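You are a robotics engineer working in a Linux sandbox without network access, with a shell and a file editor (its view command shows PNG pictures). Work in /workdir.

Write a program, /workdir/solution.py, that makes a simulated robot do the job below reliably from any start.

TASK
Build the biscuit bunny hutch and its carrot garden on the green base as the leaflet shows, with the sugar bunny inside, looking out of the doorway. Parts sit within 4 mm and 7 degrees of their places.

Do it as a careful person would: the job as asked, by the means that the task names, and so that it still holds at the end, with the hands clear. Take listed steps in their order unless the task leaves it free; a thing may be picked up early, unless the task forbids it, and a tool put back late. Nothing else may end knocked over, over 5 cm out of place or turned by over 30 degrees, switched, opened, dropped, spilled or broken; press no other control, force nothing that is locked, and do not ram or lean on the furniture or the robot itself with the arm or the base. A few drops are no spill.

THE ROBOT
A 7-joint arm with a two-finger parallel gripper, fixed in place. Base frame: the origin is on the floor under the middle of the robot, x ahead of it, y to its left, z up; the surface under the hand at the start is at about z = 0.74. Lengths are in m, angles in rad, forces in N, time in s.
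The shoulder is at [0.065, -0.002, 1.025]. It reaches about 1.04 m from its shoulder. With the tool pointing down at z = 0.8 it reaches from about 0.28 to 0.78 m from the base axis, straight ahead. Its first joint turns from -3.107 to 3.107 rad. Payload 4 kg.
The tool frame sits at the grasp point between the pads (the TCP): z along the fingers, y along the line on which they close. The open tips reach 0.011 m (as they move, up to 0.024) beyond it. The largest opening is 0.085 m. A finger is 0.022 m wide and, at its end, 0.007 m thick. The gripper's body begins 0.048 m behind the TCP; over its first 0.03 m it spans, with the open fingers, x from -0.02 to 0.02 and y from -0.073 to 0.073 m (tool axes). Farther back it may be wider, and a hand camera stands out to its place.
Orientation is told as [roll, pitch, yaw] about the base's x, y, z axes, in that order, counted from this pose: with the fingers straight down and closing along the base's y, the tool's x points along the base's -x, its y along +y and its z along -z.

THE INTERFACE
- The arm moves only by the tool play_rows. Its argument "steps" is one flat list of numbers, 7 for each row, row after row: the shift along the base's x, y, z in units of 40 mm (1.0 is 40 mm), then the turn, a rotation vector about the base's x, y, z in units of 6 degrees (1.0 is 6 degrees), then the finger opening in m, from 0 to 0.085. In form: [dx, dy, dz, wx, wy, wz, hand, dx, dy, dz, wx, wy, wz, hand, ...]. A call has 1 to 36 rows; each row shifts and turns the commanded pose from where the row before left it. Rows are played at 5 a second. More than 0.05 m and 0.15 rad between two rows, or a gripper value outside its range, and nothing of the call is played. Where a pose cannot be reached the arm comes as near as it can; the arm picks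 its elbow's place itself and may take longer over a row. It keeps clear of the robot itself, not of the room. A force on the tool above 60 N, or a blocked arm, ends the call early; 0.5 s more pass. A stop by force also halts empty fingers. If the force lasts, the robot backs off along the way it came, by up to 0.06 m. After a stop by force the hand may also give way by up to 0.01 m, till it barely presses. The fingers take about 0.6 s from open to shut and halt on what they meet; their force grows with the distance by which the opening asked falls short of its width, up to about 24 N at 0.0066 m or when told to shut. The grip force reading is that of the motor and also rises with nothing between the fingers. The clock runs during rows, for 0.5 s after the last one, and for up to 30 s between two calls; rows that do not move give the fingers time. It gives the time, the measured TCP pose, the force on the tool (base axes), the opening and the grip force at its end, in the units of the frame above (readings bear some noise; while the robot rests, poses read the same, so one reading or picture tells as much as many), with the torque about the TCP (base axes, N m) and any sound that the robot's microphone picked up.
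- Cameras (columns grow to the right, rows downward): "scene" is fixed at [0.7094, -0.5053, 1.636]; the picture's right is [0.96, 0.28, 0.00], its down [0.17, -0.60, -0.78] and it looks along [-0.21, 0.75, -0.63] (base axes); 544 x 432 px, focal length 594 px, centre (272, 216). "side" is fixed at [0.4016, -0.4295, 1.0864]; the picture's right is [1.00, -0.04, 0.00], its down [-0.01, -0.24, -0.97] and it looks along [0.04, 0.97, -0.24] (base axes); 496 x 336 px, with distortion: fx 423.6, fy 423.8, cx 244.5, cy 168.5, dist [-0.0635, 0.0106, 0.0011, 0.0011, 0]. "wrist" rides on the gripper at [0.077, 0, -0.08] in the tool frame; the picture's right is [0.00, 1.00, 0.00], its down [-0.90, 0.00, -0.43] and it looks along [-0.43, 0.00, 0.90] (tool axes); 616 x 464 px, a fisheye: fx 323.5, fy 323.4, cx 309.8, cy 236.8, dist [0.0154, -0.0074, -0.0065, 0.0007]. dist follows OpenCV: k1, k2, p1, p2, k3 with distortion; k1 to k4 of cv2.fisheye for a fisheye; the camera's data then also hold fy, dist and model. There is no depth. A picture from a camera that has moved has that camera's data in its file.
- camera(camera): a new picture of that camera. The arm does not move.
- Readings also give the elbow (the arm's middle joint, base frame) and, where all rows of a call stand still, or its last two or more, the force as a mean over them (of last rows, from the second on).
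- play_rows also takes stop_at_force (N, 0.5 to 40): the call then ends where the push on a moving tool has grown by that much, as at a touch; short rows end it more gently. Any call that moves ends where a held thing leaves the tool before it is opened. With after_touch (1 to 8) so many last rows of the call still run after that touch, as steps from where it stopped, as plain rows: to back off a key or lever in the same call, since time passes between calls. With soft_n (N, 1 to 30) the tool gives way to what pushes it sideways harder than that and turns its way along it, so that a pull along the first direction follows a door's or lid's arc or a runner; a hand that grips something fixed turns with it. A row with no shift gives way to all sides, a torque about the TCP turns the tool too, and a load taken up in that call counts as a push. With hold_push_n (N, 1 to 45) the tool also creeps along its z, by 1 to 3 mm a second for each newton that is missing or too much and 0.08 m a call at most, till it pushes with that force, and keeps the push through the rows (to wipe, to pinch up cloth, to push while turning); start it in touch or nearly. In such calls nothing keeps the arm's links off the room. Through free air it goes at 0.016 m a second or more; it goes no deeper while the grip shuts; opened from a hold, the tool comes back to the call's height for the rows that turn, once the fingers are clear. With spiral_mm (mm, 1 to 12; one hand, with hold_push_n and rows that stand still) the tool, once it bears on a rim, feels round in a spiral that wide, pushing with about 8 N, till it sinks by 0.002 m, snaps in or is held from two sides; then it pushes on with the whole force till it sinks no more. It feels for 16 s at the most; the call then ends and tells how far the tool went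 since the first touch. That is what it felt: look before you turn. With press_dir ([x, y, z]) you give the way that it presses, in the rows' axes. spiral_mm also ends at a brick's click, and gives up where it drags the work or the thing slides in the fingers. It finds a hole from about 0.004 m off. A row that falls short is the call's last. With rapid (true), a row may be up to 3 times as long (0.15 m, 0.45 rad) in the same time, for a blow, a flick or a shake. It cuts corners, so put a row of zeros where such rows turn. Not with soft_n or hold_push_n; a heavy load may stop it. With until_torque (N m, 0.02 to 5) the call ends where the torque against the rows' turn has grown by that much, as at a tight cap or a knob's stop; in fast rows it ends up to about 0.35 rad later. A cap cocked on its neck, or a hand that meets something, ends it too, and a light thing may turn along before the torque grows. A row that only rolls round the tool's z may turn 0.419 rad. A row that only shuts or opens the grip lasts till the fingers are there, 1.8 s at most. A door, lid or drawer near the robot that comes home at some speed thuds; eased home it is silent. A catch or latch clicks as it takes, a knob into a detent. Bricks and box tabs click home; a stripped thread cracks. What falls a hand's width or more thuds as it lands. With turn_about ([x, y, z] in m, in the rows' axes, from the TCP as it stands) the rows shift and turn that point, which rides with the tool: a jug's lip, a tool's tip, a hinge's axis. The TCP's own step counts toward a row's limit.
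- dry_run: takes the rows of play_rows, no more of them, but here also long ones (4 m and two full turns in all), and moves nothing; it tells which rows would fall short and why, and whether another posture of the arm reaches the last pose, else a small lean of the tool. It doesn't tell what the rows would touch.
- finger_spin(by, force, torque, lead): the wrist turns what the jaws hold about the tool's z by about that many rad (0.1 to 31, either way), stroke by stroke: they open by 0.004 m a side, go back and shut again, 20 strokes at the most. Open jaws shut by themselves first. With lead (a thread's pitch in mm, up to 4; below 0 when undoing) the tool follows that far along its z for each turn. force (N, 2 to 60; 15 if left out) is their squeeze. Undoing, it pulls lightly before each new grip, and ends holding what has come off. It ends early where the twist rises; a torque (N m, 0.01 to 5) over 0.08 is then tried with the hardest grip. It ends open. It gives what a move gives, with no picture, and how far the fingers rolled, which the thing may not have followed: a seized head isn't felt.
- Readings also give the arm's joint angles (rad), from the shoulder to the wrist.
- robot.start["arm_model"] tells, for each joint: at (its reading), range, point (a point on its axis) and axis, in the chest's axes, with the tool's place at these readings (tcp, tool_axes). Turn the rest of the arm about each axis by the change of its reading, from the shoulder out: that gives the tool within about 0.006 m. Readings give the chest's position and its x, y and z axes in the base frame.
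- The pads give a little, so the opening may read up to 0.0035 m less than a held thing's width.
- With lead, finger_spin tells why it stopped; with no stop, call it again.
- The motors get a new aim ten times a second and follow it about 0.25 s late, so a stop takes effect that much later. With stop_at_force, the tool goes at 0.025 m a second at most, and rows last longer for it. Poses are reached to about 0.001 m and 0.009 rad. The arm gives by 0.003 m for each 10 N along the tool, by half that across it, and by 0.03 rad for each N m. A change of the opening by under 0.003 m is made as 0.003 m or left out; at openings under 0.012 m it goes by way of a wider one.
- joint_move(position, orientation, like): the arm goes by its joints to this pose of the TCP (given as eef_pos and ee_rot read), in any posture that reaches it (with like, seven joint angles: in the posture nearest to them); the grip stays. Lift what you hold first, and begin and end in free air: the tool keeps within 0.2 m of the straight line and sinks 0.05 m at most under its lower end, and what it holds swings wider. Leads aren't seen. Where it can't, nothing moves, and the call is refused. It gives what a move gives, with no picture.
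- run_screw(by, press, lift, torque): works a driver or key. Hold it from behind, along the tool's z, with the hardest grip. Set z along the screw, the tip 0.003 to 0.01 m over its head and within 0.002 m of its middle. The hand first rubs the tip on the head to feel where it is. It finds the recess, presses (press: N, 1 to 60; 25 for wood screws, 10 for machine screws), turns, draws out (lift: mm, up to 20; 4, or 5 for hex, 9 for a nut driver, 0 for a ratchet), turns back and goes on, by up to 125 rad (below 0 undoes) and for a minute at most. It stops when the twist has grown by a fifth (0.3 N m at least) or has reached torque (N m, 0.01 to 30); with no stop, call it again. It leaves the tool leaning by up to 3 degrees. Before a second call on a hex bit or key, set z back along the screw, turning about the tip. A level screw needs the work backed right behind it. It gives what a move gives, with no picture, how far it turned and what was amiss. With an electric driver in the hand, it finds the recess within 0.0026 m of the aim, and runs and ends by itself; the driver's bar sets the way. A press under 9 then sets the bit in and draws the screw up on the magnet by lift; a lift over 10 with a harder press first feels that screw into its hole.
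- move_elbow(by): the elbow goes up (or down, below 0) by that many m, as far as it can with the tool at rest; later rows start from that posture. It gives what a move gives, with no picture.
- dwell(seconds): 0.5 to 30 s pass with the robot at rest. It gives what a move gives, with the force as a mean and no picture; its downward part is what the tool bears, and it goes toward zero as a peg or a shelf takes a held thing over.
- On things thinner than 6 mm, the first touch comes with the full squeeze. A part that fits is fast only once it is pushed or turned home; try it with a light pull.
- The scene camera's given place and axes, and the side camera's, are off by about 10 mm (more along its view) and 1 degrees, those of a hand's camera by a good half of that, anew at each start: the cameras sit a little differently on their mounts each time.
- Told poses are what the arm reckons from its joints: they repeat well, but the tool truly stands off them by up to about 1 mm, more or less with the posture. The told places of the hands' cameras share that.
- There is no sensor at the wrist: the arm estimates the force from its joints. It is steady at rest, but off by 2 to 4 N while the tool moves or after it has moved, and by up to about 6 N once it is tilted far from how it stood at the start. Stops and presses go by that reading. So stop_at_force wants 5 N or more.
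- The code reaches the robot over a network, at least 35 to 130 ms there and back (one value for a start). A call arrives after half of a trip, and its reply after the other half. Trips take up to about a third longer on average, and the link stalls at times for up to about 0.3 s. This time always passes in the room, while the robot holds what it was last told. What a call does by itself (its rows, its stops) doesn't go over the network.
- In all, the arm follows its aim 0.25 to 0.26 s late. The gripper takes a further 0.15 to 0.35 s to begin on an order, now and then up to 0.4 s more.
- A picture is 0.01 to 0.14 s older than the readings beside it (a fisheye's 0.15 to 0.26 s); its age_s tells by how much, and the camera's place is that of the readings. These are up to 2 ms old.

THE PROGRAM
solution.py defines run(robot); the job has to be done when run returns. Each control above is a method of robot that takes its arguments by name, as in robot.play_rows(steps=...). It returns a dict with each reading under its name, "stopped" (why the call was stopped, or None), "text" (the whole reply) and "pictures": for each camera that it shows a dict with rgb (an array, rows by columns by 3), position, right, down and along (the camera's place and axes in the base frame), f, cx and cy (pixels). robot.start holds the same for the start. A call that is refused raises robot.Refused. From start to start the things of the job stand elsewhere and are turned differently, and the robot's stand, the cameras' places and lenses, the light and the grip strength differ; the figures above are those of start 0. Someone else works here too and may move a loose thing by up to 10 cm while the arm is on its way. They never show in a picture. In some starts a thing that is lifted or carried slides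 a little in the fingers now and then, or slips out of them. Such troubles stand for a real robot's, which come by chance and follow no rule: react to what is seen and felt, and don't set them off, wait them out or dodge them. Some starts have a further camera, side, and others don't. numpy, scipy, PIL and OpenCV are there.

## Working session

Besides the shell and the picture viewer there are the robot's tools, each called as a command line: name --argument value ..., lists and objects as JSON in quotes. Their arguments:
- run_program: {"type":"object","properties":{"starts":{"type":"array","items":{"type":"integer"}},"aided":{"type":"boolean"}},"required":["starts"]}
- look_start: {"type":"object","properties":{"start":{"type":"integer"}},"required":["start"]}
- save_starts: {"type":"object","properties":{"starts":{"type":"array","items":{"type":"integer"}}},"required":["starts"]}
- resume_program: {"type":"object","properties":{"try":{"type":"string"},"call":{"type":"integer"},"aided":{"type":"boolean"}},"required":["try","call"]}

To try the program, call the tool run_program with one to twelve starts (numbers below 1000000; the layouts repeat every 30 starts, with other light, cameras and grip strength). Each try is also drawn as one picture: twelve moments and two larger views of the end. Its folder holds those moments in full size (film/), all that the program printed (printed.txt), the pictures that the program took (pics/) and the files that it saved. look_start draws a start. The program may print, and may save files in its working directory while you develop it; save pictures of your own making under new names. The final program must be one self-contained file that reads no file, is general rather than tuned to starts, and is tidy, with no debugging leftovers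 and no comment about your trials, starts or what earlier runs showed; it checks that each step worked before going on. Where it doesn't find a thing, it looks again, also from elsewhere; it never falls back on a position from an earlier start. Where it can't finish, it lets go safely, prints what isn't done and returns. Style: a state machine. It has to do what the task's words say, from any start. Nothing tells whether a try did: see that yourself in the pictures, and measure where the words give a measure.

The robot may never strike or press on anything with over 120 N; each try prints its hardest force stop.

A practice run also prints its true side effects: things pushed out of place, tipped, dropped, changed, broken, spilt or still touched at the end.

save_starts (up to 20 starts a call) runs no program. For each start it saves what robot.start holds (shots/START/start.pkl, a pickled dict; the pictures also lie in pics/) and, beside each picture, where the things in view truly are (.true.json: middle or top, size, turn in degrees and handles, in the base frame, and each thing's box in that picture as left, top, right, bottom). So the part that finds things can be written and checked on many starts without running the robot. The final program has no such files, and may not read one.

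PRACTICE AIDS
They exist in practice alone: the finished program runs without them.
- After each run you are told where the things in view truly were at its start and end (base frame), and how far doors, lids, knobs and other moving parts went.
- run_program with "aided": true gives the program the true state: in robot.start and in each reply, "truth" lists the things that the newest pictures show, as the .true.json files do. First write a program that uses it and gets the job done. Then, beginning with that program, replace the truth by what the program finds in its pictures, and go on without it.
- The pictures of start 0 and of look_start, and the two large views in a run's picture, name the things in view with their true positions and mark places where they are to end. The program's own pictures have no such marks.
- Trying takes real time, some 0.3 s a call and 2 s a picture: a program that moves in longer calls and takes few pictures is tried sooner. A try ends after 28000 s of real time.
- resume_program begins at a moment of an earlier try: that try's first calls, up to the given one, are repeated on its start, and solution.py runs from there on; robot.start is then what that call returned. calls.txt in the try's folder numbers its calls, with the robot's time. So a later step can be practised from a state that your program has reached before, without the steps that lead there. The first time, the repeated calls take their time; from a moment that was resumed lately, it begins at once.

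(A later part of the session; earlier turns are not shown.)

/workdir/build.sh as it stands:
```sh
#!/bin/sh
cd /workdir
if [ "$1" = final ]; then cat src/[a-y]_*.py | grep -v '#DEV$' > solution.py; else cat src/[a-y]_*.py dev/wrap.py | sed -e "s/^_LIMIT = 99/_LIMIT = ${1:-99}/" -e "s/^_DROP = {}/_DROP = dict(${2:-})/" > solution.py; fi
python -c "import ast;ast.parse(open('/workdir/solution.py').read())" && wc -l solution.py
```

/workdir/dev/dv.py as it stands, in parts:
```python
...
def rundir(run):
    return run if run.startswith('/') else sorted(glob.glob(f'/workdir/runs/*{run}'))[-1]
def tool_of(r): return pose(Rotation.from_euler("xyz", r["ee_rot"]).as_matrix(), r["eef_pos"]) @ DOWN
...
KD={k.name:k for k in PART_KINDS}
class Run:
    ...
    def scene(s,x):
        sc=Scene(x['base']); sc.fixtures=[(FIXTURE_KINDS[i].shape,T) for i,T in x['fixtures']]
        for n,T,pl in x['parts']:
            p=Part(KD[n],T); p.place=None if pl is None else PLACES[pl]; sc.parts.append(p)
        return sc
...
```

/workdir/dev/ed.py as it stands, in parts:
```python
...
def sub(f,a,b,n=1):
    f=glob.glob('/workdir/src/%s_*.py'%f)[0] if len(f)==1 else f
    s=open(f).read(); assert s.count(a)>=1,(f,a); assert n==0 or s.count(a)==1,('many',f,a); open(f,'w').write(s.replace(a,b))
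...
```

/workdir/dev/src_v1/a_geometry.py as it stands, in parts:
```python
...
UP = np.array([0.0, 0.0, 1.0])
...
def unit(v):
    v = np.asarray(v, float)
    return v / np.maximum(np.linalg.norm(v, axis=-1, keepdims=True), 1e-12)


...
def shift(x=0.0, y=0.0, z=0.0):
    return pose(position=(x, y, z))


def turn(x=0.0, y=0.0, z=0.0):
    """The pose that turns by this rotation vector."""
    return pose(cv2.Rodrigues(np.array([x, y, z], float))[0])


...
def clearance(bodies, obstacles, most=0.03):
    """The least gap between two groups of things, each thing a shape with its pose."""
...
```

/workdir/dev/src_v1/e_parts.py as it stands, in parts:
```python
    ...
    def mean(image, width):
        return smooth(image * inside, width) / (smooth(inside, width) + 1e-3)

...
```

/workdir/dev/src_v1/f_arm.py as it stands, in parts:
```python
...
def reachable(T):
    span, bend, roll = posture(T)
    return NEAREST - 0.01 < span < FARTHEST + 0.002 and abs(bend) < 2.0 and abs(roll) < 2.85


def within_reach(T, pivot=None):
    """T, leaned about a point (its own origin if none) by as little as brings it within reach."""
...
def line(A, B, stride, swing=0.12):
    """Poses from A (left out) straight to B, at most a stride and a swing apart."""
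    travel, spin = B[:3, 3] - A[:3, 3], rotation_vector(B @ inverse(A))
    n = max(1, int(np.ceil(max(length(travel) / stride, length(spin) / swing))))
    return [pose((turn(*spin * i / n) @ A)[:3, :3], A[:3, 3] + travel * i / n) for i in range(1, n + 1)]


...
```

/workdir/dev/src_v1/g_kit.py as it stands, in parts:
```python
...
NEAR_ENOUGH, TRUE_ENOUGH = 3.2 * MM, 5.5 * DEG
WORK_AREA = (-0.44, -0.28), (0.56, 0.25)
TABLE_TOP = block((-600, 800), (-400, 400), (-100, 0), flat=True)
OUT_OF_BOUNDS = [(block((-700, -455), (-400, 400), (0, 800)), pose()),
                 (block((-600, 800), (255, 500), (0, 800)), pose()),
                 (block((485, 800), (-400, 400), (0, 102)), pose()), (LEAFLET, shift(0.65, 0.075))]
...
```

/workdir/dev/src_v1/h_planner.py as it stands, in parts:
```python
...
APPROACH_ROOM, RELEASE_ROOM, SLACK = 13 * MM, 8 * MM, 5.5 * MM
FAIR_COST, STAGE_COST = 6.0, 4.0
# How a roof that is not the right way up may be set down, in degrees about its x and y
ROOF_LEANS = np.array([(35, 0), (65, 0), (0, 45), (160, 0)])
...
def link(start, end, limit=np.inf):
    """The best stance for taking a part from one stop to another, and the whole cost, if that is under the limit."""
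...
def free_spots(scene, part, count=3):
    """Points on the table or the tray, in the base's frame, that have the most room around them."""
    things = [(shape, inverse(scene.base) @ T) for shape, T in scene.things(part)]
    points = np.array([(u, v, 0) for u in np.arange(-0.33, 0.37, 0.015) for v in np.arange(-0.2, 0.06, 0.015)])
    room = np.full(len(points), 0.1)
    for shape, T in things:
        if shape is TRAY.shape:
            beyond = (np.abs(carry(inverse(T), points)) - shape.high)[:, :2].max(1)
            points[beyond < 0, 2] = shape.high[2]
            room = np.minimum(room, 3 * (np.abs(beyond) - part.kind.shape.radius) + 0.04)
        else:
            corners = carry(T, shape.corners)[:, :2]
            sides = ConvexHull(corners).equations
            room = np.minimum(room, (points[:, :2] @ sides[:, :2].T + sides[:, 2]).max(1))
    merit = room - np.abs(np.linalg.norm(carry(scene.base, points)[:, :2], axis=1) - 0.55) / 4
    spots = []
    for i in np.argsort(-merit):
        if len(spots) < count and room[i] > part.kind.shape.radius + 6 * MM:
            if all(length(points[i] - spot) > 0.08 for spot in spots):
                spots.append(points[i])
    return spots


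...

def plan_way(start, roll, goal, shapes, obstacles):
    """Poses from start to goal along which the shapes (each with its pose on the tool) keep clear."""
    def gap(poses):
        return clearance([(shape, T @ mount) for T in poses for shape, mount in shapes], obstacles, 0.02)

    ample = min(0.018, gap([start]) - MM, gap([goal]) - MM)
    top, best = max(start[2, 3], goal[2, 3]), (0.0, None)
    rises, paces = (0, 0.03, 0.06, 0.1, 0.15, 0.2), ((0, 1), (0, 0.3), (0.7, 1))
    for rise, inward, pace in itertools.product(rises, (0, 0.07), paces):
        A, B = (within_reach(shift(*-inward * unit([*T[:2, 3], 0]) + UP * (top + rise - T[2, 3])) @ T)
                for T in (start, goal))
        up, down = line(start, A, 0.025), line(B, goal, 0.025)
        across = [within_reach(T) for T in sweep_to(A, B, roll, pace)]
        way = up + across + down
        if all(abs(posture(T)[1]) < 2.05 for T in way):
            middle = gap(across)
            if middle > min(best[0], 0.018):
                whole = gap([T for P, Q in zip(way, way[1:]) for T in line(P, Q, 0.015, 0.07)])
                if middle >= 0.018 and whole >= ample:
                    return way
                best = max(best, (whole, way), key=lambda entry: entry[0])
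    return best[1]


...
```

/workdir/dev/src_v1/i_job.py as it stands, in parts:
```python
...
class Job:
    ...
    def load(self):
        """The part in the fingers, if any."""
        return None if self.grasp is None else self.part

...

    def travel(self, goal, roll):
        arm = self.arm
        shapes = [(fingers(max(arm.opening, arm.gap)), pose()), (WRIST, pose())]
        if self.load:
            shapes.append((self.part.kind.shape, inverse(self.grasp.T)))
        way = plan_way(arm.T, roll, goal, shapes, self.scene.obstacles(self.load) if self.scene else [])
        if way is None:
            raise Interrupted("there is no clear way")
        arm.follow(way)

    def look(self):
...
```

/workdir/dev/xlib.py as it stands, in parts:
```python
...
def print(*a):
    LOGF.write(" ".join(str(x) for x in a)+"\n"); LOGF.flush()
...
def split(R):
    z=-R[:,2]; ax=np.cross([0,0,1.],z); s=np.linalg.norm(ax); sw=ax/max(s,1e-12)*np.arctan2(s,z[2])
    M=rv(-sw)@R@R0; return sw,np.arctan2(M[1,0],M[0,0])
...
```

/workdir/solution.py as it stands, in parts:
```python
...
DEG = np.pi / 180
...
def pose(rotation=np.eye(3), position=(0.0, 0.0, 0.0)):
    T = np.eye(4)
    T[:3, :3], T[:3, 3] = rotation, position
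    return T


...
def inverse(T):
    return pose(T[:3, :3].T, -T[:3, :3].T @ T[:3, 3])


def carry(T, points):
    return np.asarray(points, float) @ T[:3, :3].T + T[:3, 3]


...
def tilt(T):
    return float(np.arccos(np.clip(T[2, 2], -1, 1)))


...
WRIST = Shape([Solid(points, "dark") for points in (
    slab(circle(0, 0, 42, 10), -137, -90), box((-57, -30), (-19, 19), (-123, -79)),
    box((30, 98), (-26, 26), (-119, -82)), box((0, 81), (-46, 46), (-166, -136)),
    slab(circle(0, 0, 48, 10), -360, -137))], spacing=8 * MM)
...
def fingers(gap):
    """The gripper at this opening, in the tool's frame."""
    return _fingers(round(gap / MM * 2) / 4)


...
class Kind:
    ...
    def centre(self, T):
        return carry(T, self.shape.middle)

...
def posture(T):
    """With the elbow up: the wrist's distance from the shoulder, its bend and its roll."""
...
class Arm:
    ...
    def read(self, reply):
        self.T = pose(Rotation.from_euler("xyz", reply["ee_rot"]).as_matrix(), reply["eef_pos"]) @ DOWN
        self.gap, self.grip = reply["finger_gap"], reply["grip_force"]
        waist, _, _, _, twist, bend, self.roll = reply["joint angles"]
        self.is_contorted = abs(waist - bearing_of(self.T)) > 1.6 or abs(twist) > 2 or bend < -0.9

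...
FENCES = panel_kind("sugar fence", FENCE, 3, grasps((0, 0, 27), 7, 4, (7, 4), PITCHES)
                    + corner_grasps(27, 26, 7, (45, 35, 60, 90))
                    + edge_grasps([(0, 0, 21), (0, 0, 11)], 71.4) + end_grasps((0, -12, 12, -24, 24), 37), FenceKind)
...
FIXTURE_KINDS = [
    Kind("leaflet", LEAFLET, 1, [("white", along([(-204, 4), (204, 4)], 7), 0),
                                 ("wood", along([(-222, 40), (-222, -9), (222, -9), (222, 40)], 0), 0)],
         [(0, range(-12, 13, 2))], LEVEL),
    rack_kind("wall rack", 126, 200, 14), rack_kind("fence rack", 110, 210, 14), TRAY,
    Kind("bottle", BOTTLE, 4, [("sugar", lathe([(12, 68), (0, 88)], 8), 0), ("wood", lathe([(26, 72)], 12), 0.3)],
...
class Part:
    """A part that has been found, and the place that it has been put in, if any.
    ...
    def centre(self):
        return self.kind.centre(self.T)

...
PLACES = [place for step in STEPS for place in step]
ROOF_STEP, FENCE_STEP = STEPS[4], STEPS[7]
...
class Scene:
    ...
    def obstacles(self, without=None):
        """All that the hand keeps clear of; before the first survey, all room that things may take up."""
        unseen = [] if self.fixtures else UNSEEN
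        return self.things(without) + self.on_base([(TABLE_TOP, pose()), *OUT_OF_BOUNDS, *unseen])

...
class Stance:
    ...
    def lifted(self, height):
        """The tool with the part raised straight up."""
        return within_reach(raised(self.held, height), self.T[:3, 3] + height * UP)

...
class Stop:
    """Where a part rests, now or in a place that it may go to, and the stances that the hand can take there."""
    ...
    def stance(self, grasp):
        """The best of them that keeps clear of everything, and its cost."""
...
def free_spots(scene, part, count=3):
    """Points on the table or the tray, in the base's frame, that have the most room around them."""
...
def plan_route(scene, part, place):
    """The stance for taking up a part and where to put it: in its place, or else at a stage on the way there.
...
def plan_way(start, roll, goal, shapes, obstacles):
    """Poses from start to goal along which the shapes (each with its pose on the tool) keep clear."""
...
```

```bash
cd /workdir; ./build.sh final; md5sum solution.py; ls runs | tail -2; cat runs/$(ls runs | tail -1)/dev.txt | cut -c1-170 | head -90
```

```text
2396 solution.py
1a4edf07d260fafa6b64ddd4d713e016  solution.py
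029_start316
030_start316
find_base  [0] t0 cpu1
survey  [3] t794 cpu1
   stock fix 11113 able: able: wall:22 ence:1,1,1 roof:1,1 roll:1 rrot:2,2,1,2 unny:276 door []
   SETBACK not all parts are to be seen
survey  [30] t841 cpu63
   base 0.59 9787 [ 0.2 -0.2 -0.1  0.   0.   0. ]
   stock fix 11113 able: able: wall:23,10 ence:1,1,1 roof:1,2 roll:1 rrot:1,2,2,1 unny:276 door []
   SETBACK not all parts are to be seen
survey  [57] t920 cpu114
   base 0.62 9103 [-0.1  0.   0.   0.   0.   0. ]
   stock fix 11113 able: able: wall:22,12 ence:1,1,1 roof:1,2 roll:1 rrot:2,2,1,1 unny:275 door []
choose  [84] t1002 cpu163
locate sugar bunny [84] t1002 cpu163
   fit  bunny 0.19 0.16 [ 10.3  -1.6 -14.2   0.3 -16.4  -5.7] err [ 209. -154.  -11.] y84 t96/0 face 0.0
   SETBACK the sugar bunny is not where it was
survey  [90] t1044 cpu167
   base 0.62 10853 [-0.3  0.   0.   0.   0.   0. ]
   stock fix 11113 able:73 able: wall:19,1 ence:1,1,1 roof:1,2 roll:1 rrot:2,1,1,1 unny:253 door [0.5]
choose  [123] t1111 cpu225
locate sugar bunny [123] t1111 cpu225
   fit  bunny 0.14 0.18 [  12.2   -5.8   22.    -5.6 -115.9  -31.5] err [ 151. -190.  -13.] y-9 t96/0 face 0.0
   SETBACK the sugar bunny is not where it was
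survey  [129] t1158 cpu229
   base 0.62 13160 [ 0.1 -0.2  0.   0.   0.   0. ]
   stock fix 11113 able: able:1 wall:22,9 ence:1,1,0 roof:1,2 roll:1 rrot:1,1,1,1 unny:265 door [0.54]
choose  [168] t1242 cpu284
locate sugar bunny [168] t1242 cpu285
   fit  bunny 0.16 0.11 [ 0.6 10.3  1.3 19.1 -6.2  7. ] err [ 148. -221.  -11.] y92 t115/0 face 0.0
   SETBACK the sugar bunny is not where it was
survey  [174] t1290 cpu288
   base 0.63 12547 [0. 0. 0. 0. 0. 0.]
   stock fix 11113 able: able: wall:23,33 ence:1,1,1 roof:1,2 roll:2 rrot:1,1,1,1 unny: door []
choose  [213] t1375 cpu339
   SETBACK there is no sugar bunny to be had
survey  [213] t1375 cpu339
   base 0.59 13081 [-0.1 -0.1  0.   0.   0.   0.1]
   stock fix 11114 able: able: wall:18,12 ence:1,1,1 roof:1,2 roll:2 rrot:1,2,1,1 unny:262 door []
choose  [253] t1492 cpu394
locate sugar bunny [253] t1492 cpu394
   fit  bunny 0.15 0.10 [ 1.7  0.2  0.2 -4.  -6.1  7. ] err [ 176. -195.   -6.] y75 t119/0 face 0.0
   SETBACK the sugar bunny is not where it was
survey  [259] t1539 cpu397
   base 0.58 13193 [-0.1 -0.1  0.   0.   0.  -0.1]
   stock fix 11114 able:1 able:5 wall:12,25 ence:1,1,1 roof:1,2 roll:2 rrot:1,1,1,1 unny:266 door [0.42, 0.5]
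choose  [299] t1631 cpu461
locate sugar bunny [299] t1631 cpu461
   fit  bunny 0.15 0.10 [-3.8 -0.2  0.2 -1.3  1.2 -5.4] err [ 152. -220.   -5.] y103 t116/0 face 0.0
   SETBACK the sugar bunny is not where it was
survey  [305] t1678 cpu465
   base 0.61 12518 [0.1 0.2 0.  0.  0.  0. ]
   stock fix 11114 able: able: wall:10 ence:1,1,1 roof:1,2 roll:2 rrot:1,1,2,1 unny:266 door []
choose  [345] t1770 cpu527
locate sugar bunny [345] t1770 cpu527
   fit  bunny 0.16 0.11 [ -0.1  -4.8   3.8 -32.5 -16.3 -16. ] err [ 201. -172.    2.] y75 t58/0 face -0.0
   SETBACK the sugar bunny is not where it was
survey  [351] t1816 cpu531
   base 0.60 13300 [ 0.1 -0.1  0.1  0.   0.   0. ]
   stock fix 11114 able: able: wall:26,12 ence:1,1,1 roof:1,2 roll:2 rrot:1,1,2,1 unny:258 door []
choose  [391] t1907 cpu588
locate sugar bunny [391] t1907 cpu588
   fit  bunny 0.17 0.09 [  8.6  -2.4   2.6   6.  -45.5 -16.6] err [ 199. -173.    6.] y92 t60/0 face -0.0
   SETBACK the sugar bunny is not where it was
survey  [397] t1952 cpu592
   base 0.64 12481 [-0.2 -0.1 -0.3  0.   0.   0. ]
   stock fix 11115 able: able: wall:27,10 ence:2,1,1 roof:1,2 roll:2 rrot:1,1,1,1 unny:265 door []
choose  [437] t2043 cpu651
locate sugar bunny [437] t2043 cpu651
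   fit  bunny 0.16 0.11 [ -3.7  -1.4   0.1  -3.3   0.8 -13.9] err [ 148. -220.   -9.] y88 t116/0 face 0.0
   SETBACK the sugar bunny is not where it was
survey  [443] t2090 cpu655
   base 0.53 13964 [-0.1  0.   0.1  0.   0.   0.1]
   stock fix 11115 able: able: wall:20,9 ence:1,1,1 roof:0,2 roll:2 rrot:1,2,1,1 unny:263 door []
choose  [483] t2183 cpu720
locate sugar bunny [483] t2183 cpu720
   fit  bunny 0.14 0.09 [  2.    0.8   0.5  -2.9  -8.9 -15.4] err [ 177. -196.   -5.] y85 t117/0 face 0.0
   SETBACK the sugar bunny is not where it was
survey  [489] t2229 cpu724
   base 0.59 13480 [ 0.2 -0.1 -0.1  0.   0.   0. ]
   stock fix 11115 able:2 able: wall:17,9 ence:1,1,1 roof:1,2 roll:2 rrot:1,1,1,1 unny:551 door [0.46]
choose  [529] t2321 cpu784
locate sugar bunny [529] t2321 cpu784
   fit  bunny 0.27 0.30 [  7.4  -0.9   6.   54.2 -74.8 -60.4] err [ 464. -323.  -28.] y82 t91/0 face 0.0
   SETBACK the sugar bunny is not where it was
survey  [535] t2366 cpu788
   base 0.65 10293 [0.  0.1 0.2 0.  0.  0. ]
   stock fix 11115 able: able: wall:8,24 ence:1,1,1 roof:1,2 roll:1 rrot:1,1,2,1 unny:553 door []
choose  [575] t2457 cpu850
locate sugar bunny [575] t2457 cpu851
   fit  bunny 0.27 0.29 [  9.2  -2.1   8.1  47.1 -87.8 -72.9] err [ 464. -323.  -27.] y81 t92/0 face 0.0
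   SETBACK the sugar bunny is not where it was
```

```bash
cd /workdir; md5sum solution.py; export OMP_NUM_THREADS=1; sed -n 60,100p dev/dv.py; cat > dev/t80.py <<'E'
exec(open('/workdir/dev/dv.py').read())
R=Run('030_start316'); a=[x for x in R.snaps if x['what']=='state' and x['state']=='choose'][0]
sc=R.scene(a); B=inverse(sc.base)
loose=[p for p in sc.parts if p.kind is FENCES and p.is_askew]; p=loose[0]
sc.parts=[p]
for pl in PLACES:
    if pl is not FENCE_STEP[0]:
        q=Part(pl.kind,sc.base@pl.T); q.place=pl; sc.parts.append(q)
print('fence',(carry(B,p.centre)*1e3).round(),tilt(p.T)/DEG)
for s,T in sc.fixtures: print([k.name for k in FIXTURE_KINDS if k.shape is s],(carry(B,T[:3,3])*1e3).round())
print('spots',[(s*1e3).round() for s in free_spots(sc,p,6)])
s,to=plan_route(sc,p,FENCE_STEP[0])
print(to.name,(to.T[:3,3]*1e3).round(),'width',s.grasp.width,'cost',s.grasp.cost,'slant',180-tilt(s.held)/DEG)
e=Stop(sc,p,to).stance(s.grasp)[0]
A=s.lifted(.03); G=e.lifted(to.depth+.016)
shapes=[(fingers(s.grasp.width),pose()),(WRIST,pose()),(p.kind.shape,inverse(s.grasp.T))]
way=plan_way(A,posture(A)[2],G,shapes,sc.obstacles(p))
for i,T in enumerate(way):
    if i%3==0 or i==len(way)-1: print(i,(carry(B,p.kind.centre(T@inverse(s.grasp.T)))*1e3).round(),T[:3,3].round(3))
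E
python3 dev/t80.py
```

```text
1a4edf07d260fafa6b64ddd4d713e016  solution.py
        if 'eef_pos' in r: last=r
        if name=='camera':
            for c,p in r['pictures'].items(): out.append((c,p,tool_of(last),last['finger_gap'],r.get('truth')))
    files={c:sorted(glob.glob(d+f'/pics/*_{c}.png'),key=lambda f:int(f.split('/')[-1].split('_')[0]))[1:] for c in ('wrist','scene','side')}
    res=[]
    for c,p,tool,gap,truth in out:
        f=files[c].pop(0); res.append(dict(cam=c,pic=p,file=f,tool=tool,gap=gap,truth=truth,n=int(f.split('/')[-1].split('_')[0])))
    return L,res
def mkview(l,white=None):
    p=dict(l['pic']); p['rgb']=np.array(Image.open(l['file']).convert('RGB'))
    v=View(p,white,[(fingers(l['gap']),l['tool'])]) if l['cam']=='wrist' else View(p)
    v.tool=l['tool'] if l['cam']=='wrist' else None; v.gap=l['gap']
    v.truth=l['truth']; v.rgb=p['rgb']; v.n=l['n']; return v
def survey(run,n=12,skip=0):
    L,P=loadcalls(run); P=[p for p in P if p['cam']=='wrist'][skip:skip+n]
    w=np.median([mkview(p).white for p in P],0); V=[mkview(p,w) for p in P]
    truth=L['start']['truth']; t=[t for t in truth if t['name']=='garden base'][0]
    B,M=calibrate(tpose(t),V); return V,B,M,truth
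SHAPES={'garden base':BASE,'window gable':WINDOW_GABLE,'doorway gable':DOORWAY_GABLE,'biscuit wall':WALL,'sugar fence':FENCE,'marzipan carrot':CARROT,'biscuit roof':ROOF,'wafer roll':ROLL,'sugar bunny':BUNNY}
def truth_pose(t):
    if t['name']=='wafer roll': return shift(*t['centre'])@turn(z=t['yaw']*DEG)@turn(x=90*DEG)
    return tpose(t)
def anysurvey(run):
    import os
    if run[:3] in('013','015'): return survey(run,13,1)
    if os.path.exists(rundir(run)+'/calls.pkl'): return survey(run)
    V,B,M=calibrated(rundir(run).split('/')[-1]); return V[:13],B,M,V[0].truth
RUNS=['start%d'%i for i in range(100,110)]
OLD=['008_start0','008_start7','008_start9','008_start13','009_start5','009_start14']
KD={k.name:k for k in PART_KINDS}
class Run:
    def __init__(s,run):
        s.dir=rundir(run); s.L,s.P=loadcalls(run); s.snaps=s.L['snaps']
        cams=[i+1 for i,c in enumerate(s.L['calls']) if c[0]=='camera']; s.pic=dict(zip(cams,s.P))
        s.views=[x for x in s.snaps if x['what']=='view']; s.last=s.snaps[-1]
    def view(s,x):
        v=mkview(s.pic[x['call']],s.last['white']); v.T=v.told@s.last['mount']; v.snap=x; return v
    def scene(s,x):
        sc=Scene(x['base']); sc.fixtures=[(FIXTURE_KINDS[i].shape,T) for i,T in x['fixtures']]
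        for n,T,pl in x['parts']:
            p=Part(KD[n],T); p.place=None if pl is None else PLACES[pl]; sc.parts.append(p)Traceback (most recent call last):
  File "/workdir/dev/t80.py", line 2, in <module>
    R=Run('030_start316'); a=[x for x in R.snaps if x['what']=='state' and x['state']=='choose'][0]
  File "<string>", line 92, in __init__
  File "<string>", line 66, in loadcalls
IndexError: pop from empty list
```

```bash
cd /workdir; export OMP_NUM_THREADS=1; python3 - <<'E'
s=open('dev/t80.py').read()
s=s.replace("R=Run('030_start316'); a=","R=Run.__new__(Run); R.snaps=pickle.load(open(rundir('030_start316')+'/calls.pkl','rb'))['snaps']; a=")
open('dev/t80.py','w').write(s)
E
python3 dev/t80.py
```

```text
fence [143.  39.  13.] 60.87414447538258
['bottle'] [442.  33.   0.]
['bottle'] [445. -85.   0.]
['bottle'] [523.  25.   0.]
['leaflet'] [-2. 89.  0.]
['wall rack'] [-256.  -93.   -0.]
['fence rack'] [220. -52.   0.]
['tray'] [  -6. -143.   -0.]
spots [array([ 360., -200.,    0.]), array([  45., -140.,    5.]), array([ -45., -140.,    5.]), array([-330., -200.,    0.]), array([ 345., -110.,    0.]), array([360., -20.,   0.])]
a free spot [  45. -140.    5.] width 0.0714 cost 1.0 slant 11.344189068747227
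0 [140.  21.  51.] [0.66 0.42 0.81]
3 [130. -30.  73.] [0.61 0.4  0.83]
6 [121. -46.  73.] [0.59 0.39 0.83]
9 [112. -62.  73.] [0.57 0.39 0.83]
12 [103. -78.  74.] [0.55 0.38 0.83]
15 [ 95. -95.  75.] [0.53 0.38 0.83]
18 [  88. -112.   77.] [0.51 0.37 0.83]
21 [  79. -131.   79.] [0.49 0.37 0.83]
24 [  71. -150.   81.] [0.47 0.36 0.83]
27 [  62. -169.   83.] [0.45 0.36 0.83]
30 [  52. -190.   85.] [0.43 0.36 0.83]
33 [  41. -210.   86.] [0.41 0.35 0.83]
36 [  44. -157.   51.] [0.45 0.39 0.79]
37 [  45. -140.   40.] [0.46 0.4  0.78]
```

```bash
cd /workdir; export OMP_NUM_THREADS=1; cat > dev/t81.py <<'E'
# how far toward the table's near edge do logged carries go
exec(open('/workdir/dev/dv.py').read())
import collections,os
rows=[]
for d in sorted(glob.glob('/workdir/runs/02[0-7]_*')):
    if not os.path.exists(d+'/calls.pkl'): continue
    L=pickle.load(open(d+'/calls.pkl','rb')); S=[x for x in L['snaps'] if x['what']=='state']
    for a,b in zip(S,S[1:]):
        if a['state']!='carry_over' or a['grasp'] is None: continue
        B=inverse(a['base']); T=a['tool']; kind=KD[a['parts'][a['part']][0]]; path=[T]
        for name,kw,r in L['calls'][a['call']:b['call']]:
            if name!='play_rows' or not isinstance(r,dict): continue
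            for row in np.reshape(kw['steps'],(-1,7)):
                T=pose((turn(*row[3:6]*6*DEG)@T)[:3,:3],T[:3,3]+row[:3]*.04); path.append(T)
            T=tool_of(r)
        c=np.array([carry(B,kind.centre(P@inverse(a['grasp']))) for P in path])*1e3
        rows.append((d[-12:],kind.name,c[0,1],c[-1,1],c[:,1].min(),c[c[:,1].argmin(),2],(c[:,1]<-175).sum(),len(c)))
print(len(rows),len({r[0] for r in rows}))
by=collections.defaultdict(list)
for r in rows: by[r[1]].append(r)
for k,rs in by.items():
    out=[r for r in rs if r[4]<min(r[2],r[3])-15 and r[4]<-165]
    print(k,len(rs),'swing out',len(out),'min v',sorted(round(r[4]) for r in out)[:14],'z',round(np.mean([r[5] for r in out])) if out else '', 'rows beyond -175: %.1f of %.1f'%(np.mean([r[6] for r in rs]),np.mean([r[7] for r in rs])))
E
python3 dev/t81.py
```

```text
661 49
sugar bunny 63 swing out 9 min v [-280, -279, -279, -276, -255, -253, -252, -251, -245] z 85 rows beyond -175: 4.6 of 22.8
window gable 51 swing out 0 min v [] z  rows beyond -175: 0.0 of 15.4
biscuit wall 109 swing out 53 min v [-258, -255, -237, -237, -237, -226, -225, -223, -223, -219, -217, -216, -212, -210] z 88 rows beyond -175: 3.1 of 26.1
doorway gable 38 swing out 0 min v [] z  rows beyond -175: 0.0 of 19.2
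biscuit roof 88 swing out 21 min v [-250, -249, -240, -239, -231, -231, -229, -229, -221, -220, -220, -220, -219, -213] z 138 rows beyond -175: 2.3 of 24.7
wafer roll 43 swing out 0 min v [] z  rows beyond -175: 2.5 of 17.8
marzipan carrot 173 swing out 39 min v [-300, -298, -294, -293, -280, -271, -270, -264, -263, -261, -259, -255, -252, -252] z 60 rows beyond -175: 3.7 of 23.2
sugar fence 96 swing out 2 min v [-253, -223] z 68 rows beyond -175: 0.4 of 25.2
```

```bash
cd /workdir; export OMP_NUM_THREADS=1; cat dev/ed.py; python3 - <<'E'
exec(open('dev/ed.py').read())
sub('g','''WORK_AREA = (-0.44, -0.28), (0.56, 0.25)
''','''WORK_AREA = (-0.44, -0.28), (0.56, 0.25)
# Nearer to the robot than this, along the base's y, a part that slips out may bounce off the table
BRINK = -0.14
''')
sub('h','''FAIR_COST, STAGE_COST = 6.0, 4.0
''','''FAIR_COST, STAGE_COST, DETOUR = 6.0, 4.0, 0.07
''')
sub('h','''    merit = room - np.abs(np.linalg.norm(carry(scene.base, points)[:, :2], axis=1) - 0.55) / 4
''','''    distance = np.linalg.norm(carry(scene.base, points)[:, :2], axis=1)
    merit = room - np.abs(distance - 0.55) / 4 - np.maximum(BRINK - points[:, 1], 0)
''')
sub('h','''def plan_way(start, roll, goal, shapes, obstacles):
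    """Poses from start to goal along which the shapes (each with its pose on the tool) keep clear."""
''','''def plan_way(start, roll, goal, shapes, obstacles, detours):
    """Poses from start to goal along which the shapes (each with its pose on the tool) keep clear.

    The detours tell, for both ends, how far the way may swing toward the robot.
    """
''')
sub('h','''itertools.product(rises, (0, 0.07), paces):
        A, B = (within_reach(shift(*-inward * unit([*T[:2, 3], 0]) + UP * (top + rise - T[2, 3])) @ T)
                for T in (start, goal))
''','''itertools.product(rises, ((0, 0), detours), paces):
        A, B = (within_reach(shift(*-detour * unit([*T[:2, 3], 0]) + UP * (top + rise - T[2, 3])) @ T)
                for T, detour in zip((start, goal), inward))
''')
sub('i','''    def travel(self, goal, roll):
        arm = self.arm
        shapes = [(fingers(max(arm.opening, arm.gap)), pose()), (WRIST, pose())]
        if self.load:
            shapes.append((self.part.kind.shape, inverse(self.grasp.T)))
        way = plan_way(arm.T, roll, goal, shapes, self.scene.obstacles(self.load) if self.scene else [])
''','''    def travel(self, goal, roll):
        """Plans a way and follows it. With a part in the fingers it makes no detour toward the table's edge."""
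        arm, scene, detours = self.arm, self.scene, (DETOUR, DETOUR)
        shapes = [(fingers(max(arm.opening, arm.gap)), pose()), (WRIST, pose())]
        if self.load:
            shapes.append((self.part.kind.shape, inverse(self.grasp.T)))
            ends = [self.part.kind.centre(inverse(scene.base) @ T @ inverse(self.grasp.T)) for T in (arm.T, goal)]
            detours = [np.clip(end[1] - BRINK, 0, DETOUR) for end in ends]
        way = plan_way(arm.T, roll, goal, shapes, scene.obstacles(self.load) if scene else [], detours)
''')
E
grep -n "plan_way" src/*.py dev/*.py | cut -c1-140
cat > dev/t82.py <<'E'
# logged carries, planned with and without the limit on detours
exec(open('/workdir/dev/dv.py').read())
import collections,os,multiprocessing as mp
def work(d):
    out=[]
    L=pickle.load(open(d+'/calls.pkl','rb')); S=[x for x in L['snaps'] if x['what']=='state']; R=Run.__new__(Run)
    for a,b in zip(S,S[1:]):
        if a['state']!='carry_over' or a['grasp'] is None or b['state']!='put': continue
        sc=R.scene(a); p=sc.parts[a['part']]; B=inverse(sc.base); G=inverse(a['grasp']); A,Z=a['tool'],b['tool']
        roll=[c[2] for c in L['calls'][:a['call']] if isinstance(c[2],dict) and 'joint angles' in c[2]][-1]['joint angles'][6]
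        shapes=[(fingers(a['gap']),pose()),(WRIST,pose()),(p.kind.shape,G)]; obs=sc.obstacles(p); res=[]
        for det in ((DETOUR,DETOUR),[np.clip(p.kind.centre(B@T@G)[1]-BRINK,0,DETOUR) for T in (A,Z)]):
            t0=time.process_time(); way=plan_way(A,roll,Z,shapes,obs,det); dt=time.process_time()-t0
            if way is None: res.append(None); continue
            c=np.array([p.kind.centre(B@T@G) for T in [A]+way])*1e3
            gap=clearance([(s,T@m) for P,Q in zip([A]+way,way) for T in line(P,Q,.015,.07) for s,m in shapes],obs,.02)
            res.append((c[:,1].min()-min(c[0,1],c[-1,1],-165),c[:,2].max(),gap*1e3,(c[:,1]<-175).sum(),len(way),dt,all(reachable(T) for T in way)))
        out.append((d[-12:],a['call'],p.kind.name,*res))
    return out
ds=[d for d in sorted(glob.glob('/workdir/runs/02[0-7]_*')) if os.path.exists(d+'/calls.pkl')]
with mp.Pool(min(8,os.cpu_count())) as P: rows=sum(P.map(work,ds),[])
print(len(rows),'no way',[sum(r[i] is None for r in rows) for i in (3,4)])
rows=[r for r in rows if r[3] and r[4]]
for k in KD:
    rs=[r for r in rows if r[2]==k]; o,n=(np.array([r[i] for r in rs],float) for i in (3,4))
    print('%-16s %3d swing %d>%d worst %.0f>%.0f  top %.0f>%.0f max %.0f>%.0f rows near edge %.1f>%.1f of %.0f>%.0f cpu %.1f>%.1f unreach %d>%d'%(k,len(rs),(o[:,0]<-15).sum(),(n[:,0]<-15).sum(),o[:,0].min(),n[:,0].min(),o[:,1].mean(),n[:,1].mean(),o[:,1].max(),n[:,1].max(),o[:,3].mean(),n[:,3].mean(),o[:,4].mean(),n[:,4].mean(),o[:,5].mean(),n[:,5].mean(),(o[:,6]==0).sum(),(n[:,6]==0).sum()))
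for r in rows:
    if r[4][2]<r[3][2]-1.5 or r[4][1]>r[3][1]+65 or r[4][0]<-25: print(r[:3],np.round(r[3][:3]),np.round(r[4][:3]))
E
nproc; time python3 dev/t82.py
```

```text
import glob
def sub(f,a,b,n=1):
    f=glob.glob('/workdir/src/%s_*.py'%f)[0] if len(f)==1 else f
    s=open(f).read(); assert s.count(a)>=1,(f,a); assert n==0 or s.count(a)==1,('many',f,a); open(f,'w').write(s.replace(a,b))
def between(f,a,b,new):
    f=glob.glob('/workdir/src/%s_*.py'%f)[0] if len(f)==1 else f
    s=open(f).read(); i=s.index(a); j=s.index(b,i+1) if b else len(s); open(f,'w').write(s[:i]+new+s[j:])
src/h_planner.py:236:def plan_way(start, roll, goal, shapes, obstacles, detours):
src/i_job.py:89:        way = plan_way(arm.T, roll, goal, shapes, scene.obstacles(self.load) if scene else [], detours)
dev/final_v1.py:1910:def plan_way(start, roll, goal, shapes, obstacles):
dev/final_v1.py:2049:        way = plan_way(arm.T, roll, goal, shapes, self.scene.obstacles(self.load) if self.scene else [])
dev/t80.py:17:way=plan_way(A,posture(A)[2],G,shapes,sc.obstacles(p))
1
550 no way [0, 0]
doorway gable     38 swing 0>0 worst 6>30  top 88>88 max 114>114 rows near edge 0.0>0.0 of 17>17 cpu 0.1>0.1 unreach 0>0
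window gable      49 swing 0>0 worst 114>114  top 110>110 max 150>150 rows near edge 0.0>0.0 of 13>13 cpu 0.1>0.1 unreach 1>1
biscuit wall      93 swing 38>0 worst -64>0  top 89>96 max 125>166 rows near edge 3.4>1.3 of 25>25 cpu 0.2>0.3 unreach 3>3
sugar fence       77 swing 1>0 worst -58>0  top 84>84 max 150>150 rows near edge 0.2>0.1 of 25>25 cpu 0.3>0.3 unreach 0>0
biscuit roof      72 swing 15>0 worst -67>0  top 143>148 max 172>172 rows near edge 2.1>0.6 of 24>23 cpu 0.3>0.3 unreach 1>1
wafer roll        34 swing 0>0 worst -0>-0  top 155>155 max 162>162 rows near edge 2.4>2.4 of 17>17 cpu 0.2>0.2 unreach 0>0
marzipan carrot  135 swing 27>0 worst -73>-0  top 85>87 max 452>452 rows near edge 3.6>1.9 of 23>23 cpu 0.2>0.3 unreach 2>2
sugar bunny       52 swing 9>0 worst -67>0  top 88>91 max 150>164 rows near edge 5.0>3.9 of 22>22 cpu 0.2>0.2 unreach 0>0
('020_start220', 46, 'sugar bunny') [-67.  88.  16.] [  0. 118.  12.]
('020_start221', 95, 'biscuit wall') [-49.  65.   7.] [  0. 165.   7.]
('020_start221', 121, 'biscuit wall') [-28.  96.   6.] [ 24. 166.   6.]
('021_start239', 101, 'biscuit wall') [-20.  66.   4.] [ 35. 166.   4.]
('022_start250', 78, 'sugar bunny') [-67.  87.  16.] [  0. 117.  12.]
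('022_start251', 100, 'biscuit wall') [-49.  94.   4.] [  0. 164.   4.]
('022_start251', 126, 'biscuit wall') [-29.  95.   4.] [ 24. 165.   4.]
('023_start250', 47, 'sugar bunny') [-67.  88.  15.] [  0. 118.  12.]
real	2m47.291s
user	4m56.787s
sys	0m0.222s
```

```bash
cd /workdir; export OMP_NUM_THREADS=1; cat > dev/t83.py <<'E'
# logged approaches to askew parts, routed with and without the brink
exec(open('/workdir/dev/dv.py').read())
import os
n=0
for d in sorted(glob.glob('/workdir/runs/02[0-7]_*')):
    if not os.path.exists(d+'/calls.pkl'): continue
    L=pickle.load(open(d+'/calls.pkl','rb')); S=[x for x in L['snaps'] if x['what']=='state']; R=Run.__new__(Run)
    log=open(d+'/dev.txt').read().split('\n'); calls={int(log[i-1].split('[')[1].split(']')[0]) for i,l in enumerate(log) if 'to a free spot' in l and log[i-1].startswith('approach')}
    for a in S:
        if a['state']!='approach' or a['call'] not in calls: continue
        calls.discard(a['call'])
        sc=R.scene(a); p=sc.parts[a['part']]; pl=None if a['place'] is None else PLACES[a['place']]; out=[]
        for BRINK in (-1,-0.14):
            s,to=plan_route(sc,p,pl)
            if s is None: out.append('NONE'); continue
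            st=Stop(sc,p,to); c=st.stance(s.grasp)[1]; on=link(st,Stop(sc,p,pl))[1] if pl and to is not pl else 0
            out.append('%4.0f %4.0f c%4.1f on%4.1f'%(*(to.T[:2,3]*1e3),c,on))
        print(d[-3:],a['call'],p.kind.name[-6:],' | '.join(out) if out[0]!=out[1] else '= '+out[0],flush=True)
E
timeout 570 python3 dev/t83.py
```

```text
231 294 carrot  377 -172 c 0.3 on 4.0 |  377 -157 c 0.3 on 4.0
236 91  bunny = -206 -140 c 0.3 on inf
237 375 carrot  -51 -155 c 0.3 on 4.0 |  -58 -123 c 0.1 on 4.0
237 429 carrot  -51 -155 c 0.0 on 4.0 |  -58 -123 c 0.0 on 3.9
237 515 carrot  360 -224 c 0.0 on 4.1 |   -8 -140 c 0.0 on 4.1
243 166 t wall  381 -221 c 0.0 on 3.7 |  390 -140 c 0.0 on 4.0
247 36  bunny =  164  -65 c 1.9 on 0.2
247 39  bunny =  164  -65 c 1.9 on 0.2
247 452 carrot =   47 -138 c 0.0 on 4.0
247 498 carrot =   47 -138 c 0.0 on 4.0
247 712 carrot =   47 -138 c 0.0 on 4.0
247 764 carrot =   47 -138 c 0.0 on 4.0
247 791 carrot =    7 -155 c 0.0 on 4.1
247 950  fence =   15 -155 c 2.6 on 0.2
248 388 t wall  381 -221 c 1.1 on inf | -351 -221 c 0.5 on inf
248 497 t wall  390 -110 c 0.0 on 6.9 | -330 -170 c 0.0 on 2.6
248 839 carrot   47 -153 c 0.0 on 4.0 |  -58 -138 c 0.0 on 4.0
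249 127  bunny  361 -201 c 1.1 on 0.2 |  104 -140 c 1.1 on 0.2
249 749 t wall = -330 -170 c 0.8 on inf
252 91  bunny -330 -174 c 0.0 on 8.8 | -330 -114 c 0.1 on 8.8
252 118  bunny -330 -174 c 0.3 on 8.7 |  378 -158 c 0.3 on 9.7
252 135  bunny -330 -174 c 0.3 on 8.8 |  378 -158 c 0.3 on 9.4
252 150  bunny -330 -174 c 0.3 on 8.8 |  327  -32 c 0.5 on 9.2
252 166  bunny -330 -174 c 0.3 on 8.7 |  327  -32 c 0.5 on 9.3
252 181  bunny -330 -174 c 0.3 on 8.7 |  327  -32 c 0.5 on 9.3
252 343 t wall -330 -170 c 0.5 on inf |  285 -200 c 0.5 on inf
242 272 carrot =  -51 -155 c 0.0 on 3.9
242 275 carrot =  -51 -155 c 0.0 on 3.9
250 210 t wall -360 -200 c 0.8 on inf | -360 -185 c 0.8 on inf
254 593  fence =  -75 -155 c 3.2 on 0.3
255 175 t wall -261 -221 c 0.4 on 5.0 |  105 -140 c 0.4 on 5.1
258 509  fence  360 -110 c 1.6 on 0.1 |   15 -140 c 1.5 on 0.1
260 509 carrot =   -6 -155 c 0.0 on 3.9
```

```bash
cd /workdir; ./build.sh final; md5sum solution.py; awk 'length>120' solution.py | wc -l; diff dev/final_v1.py solution.py; python3 -m pyflakes solution.py 2>&1 | head; cat dev/chk.py; head -c 600 /tmp/r025.txt
```

```text
2405 solution.py
1771783bb251e73ab9addb940d8abf9a  solution.py
0
1526a1527,1528
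> # Nearer to the robot than this, along the base's y, a part that slips out may bounce off the table
> BRINK = -0.14
1683c1685
< FAIR_COST, STAGE_COST = 6.0, 4.0
---
> FAIR_COST, STAGE_COST, DETOUR = 6.0, 4.0, 0.07
1841c1843,1844
<     merit = room - np.abs(np.linalg.norm(carry(scene.base, points)[:, :2], axis=1) - 0.55) / 4
---
>     distance = np.linalg.norm(carry(scene.base, points)[:, :2], axis=1)
>     merit = room - np.abs(distance - 0.55) / 4 - np.maximum(BRINK - points[:, 1], 0)
1910,1911c1913,1917
< def plan_way(start, roll, goal, shapes, obstacles):
<     """Poses from start to goal along which the shapes (each with its pose on the tool) keep clear."""
---
> def plan_way(start, roll, goal, shapes, obstacles, detours):
>     """Poses from start to goal along which the shapes (each with its pose on the tool) keep clear.
> 
>     The detours tell, for both ends, how far the way may swing toward the robot.
>     """
1918,1920c1924,1926
<     for rise, inward, pace in itertools.product(rises, (0, 0.07), paces):
<         A, B = (within_reach(shift(*-inward * unit([*T[:2, 3], 0]) + UP * (top + rise - T[2, 3])) @ T)
<                 for T in (start, goal))
---
>     for rise, inward, pace in itertools.product(rises, ((0, 0), detours), paces):
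>         A, B = (within_reach(shift(*-detour * unit([*T[:2, 3], 0]) + UP * (top + rise - T[2, 3])) @ T)
>                 for T, detour in zip((start, goal), inward))
2045c2051,2052
<         arm = self.arm
---
>         """Plans a way and follows it. With a part in the fingers it makes no detour toward the table's edge."""
>         arm, scene, detours = self.arm, self.scene, (DETOUR, DETOUR)
2049c2056,2058
<         way = plan_way(arm.T, roll, goal, shapes, self.scene.obstacles(self.load) if self.scene else [])
---
>             ends = [self.part.kind.centre(inverse(scene.base) @ T @ inverse(self.grasp.T)) for T in (arm.T, goal)]
>             detours = [np.clip(end[1] - BRINK, 0, DETOUR) for end in ends]
>         way = plan_way(arm.T, roll, goal, shapes, scene.obstacles(self.load) if scene else [], detours)
python3.13: No module named pyflakes
# true end places (mm, degrees) against the leaflet's: base, window, doorway, 2 walls, 3 fences, 4 carrots, 2 roofs, roll, bunny
exec(open('/workdir/dev/dv.py').read())
KS=[WINDOW_GABLES,DOORWAY_GABLES]+[WALLS]*2+[FENCES]*3+[CARROTS]*4+[ROOFS]*2+[ROLLS,BUNNIES]
Z=[792,792,774,774,763,763,763,767,767,767,767,835,835,849,775]
for line_ in open(sys.argv[1]):
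    s,rest=line_.split(':'); rows=[list(map(float,r.split())) for r in rest.split(';')]; assert len(rows)==16,s
    B=shift(rows[0][0]*MM,rows[0][1]*MM,TABLE)@turn(z=rows[0][2]*DEG); D=[];A=[];used=set()
    for k,r,z in zip(KS,rows[1:],Z):
        c=np.array([r[0],r[1],z])*MM; pl=min((p for p in PLACES if p.kind is k),key=lambda p:length(k.centre(B@p.T)-c)); used.add(pl)
        D.append(length(k.centre(B@pl.T)-c)/MM)
        want=rows[0][2]+(90 if abs(pl.T[1,0])>.9 and k is not ROLLS else 0); per=360 if k is BUNNIES else 180
        A.append(0 if k is CARROTS else abs((r[2]-want+per/2)%per-per/2))
    print(s,'places',len(used),'worst %.1f mm (%s), %.0f deg (%s)'%(max(D),KS[np.argmax(D)].name,max(A),KS[np.argmax(A)].name))
300:470 513 -45;453 581 -45;402 529 -45;456 526 45;401 582 -135;479 432 135;549 433 -135;550 504 135;512 497;513 441;485 470;540 470;449 533 135;406 576 135;427 554 -45;425 551 -44
301:399 583 -45;382 652 -45;331 600 135;385 598 45;329 653 -135;478 503 -135;408 504 -45;478 574 135;442 512;441 568;469 539;413 541;335 648 -45;378 605 135;355 625 135;353 622 -44
302:470 512 -45;454 580 -46;402 528 135;455 526 -135;400 583 -135;478 432 135;549 432 -135;549 503 135;512 442;540 469;485 469;511 497;406 575 134;449 532 134;428 554 134;425 551 -45
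303:400 512 -45;384 580 -46;331 529 -45;385 526 -135;32
```

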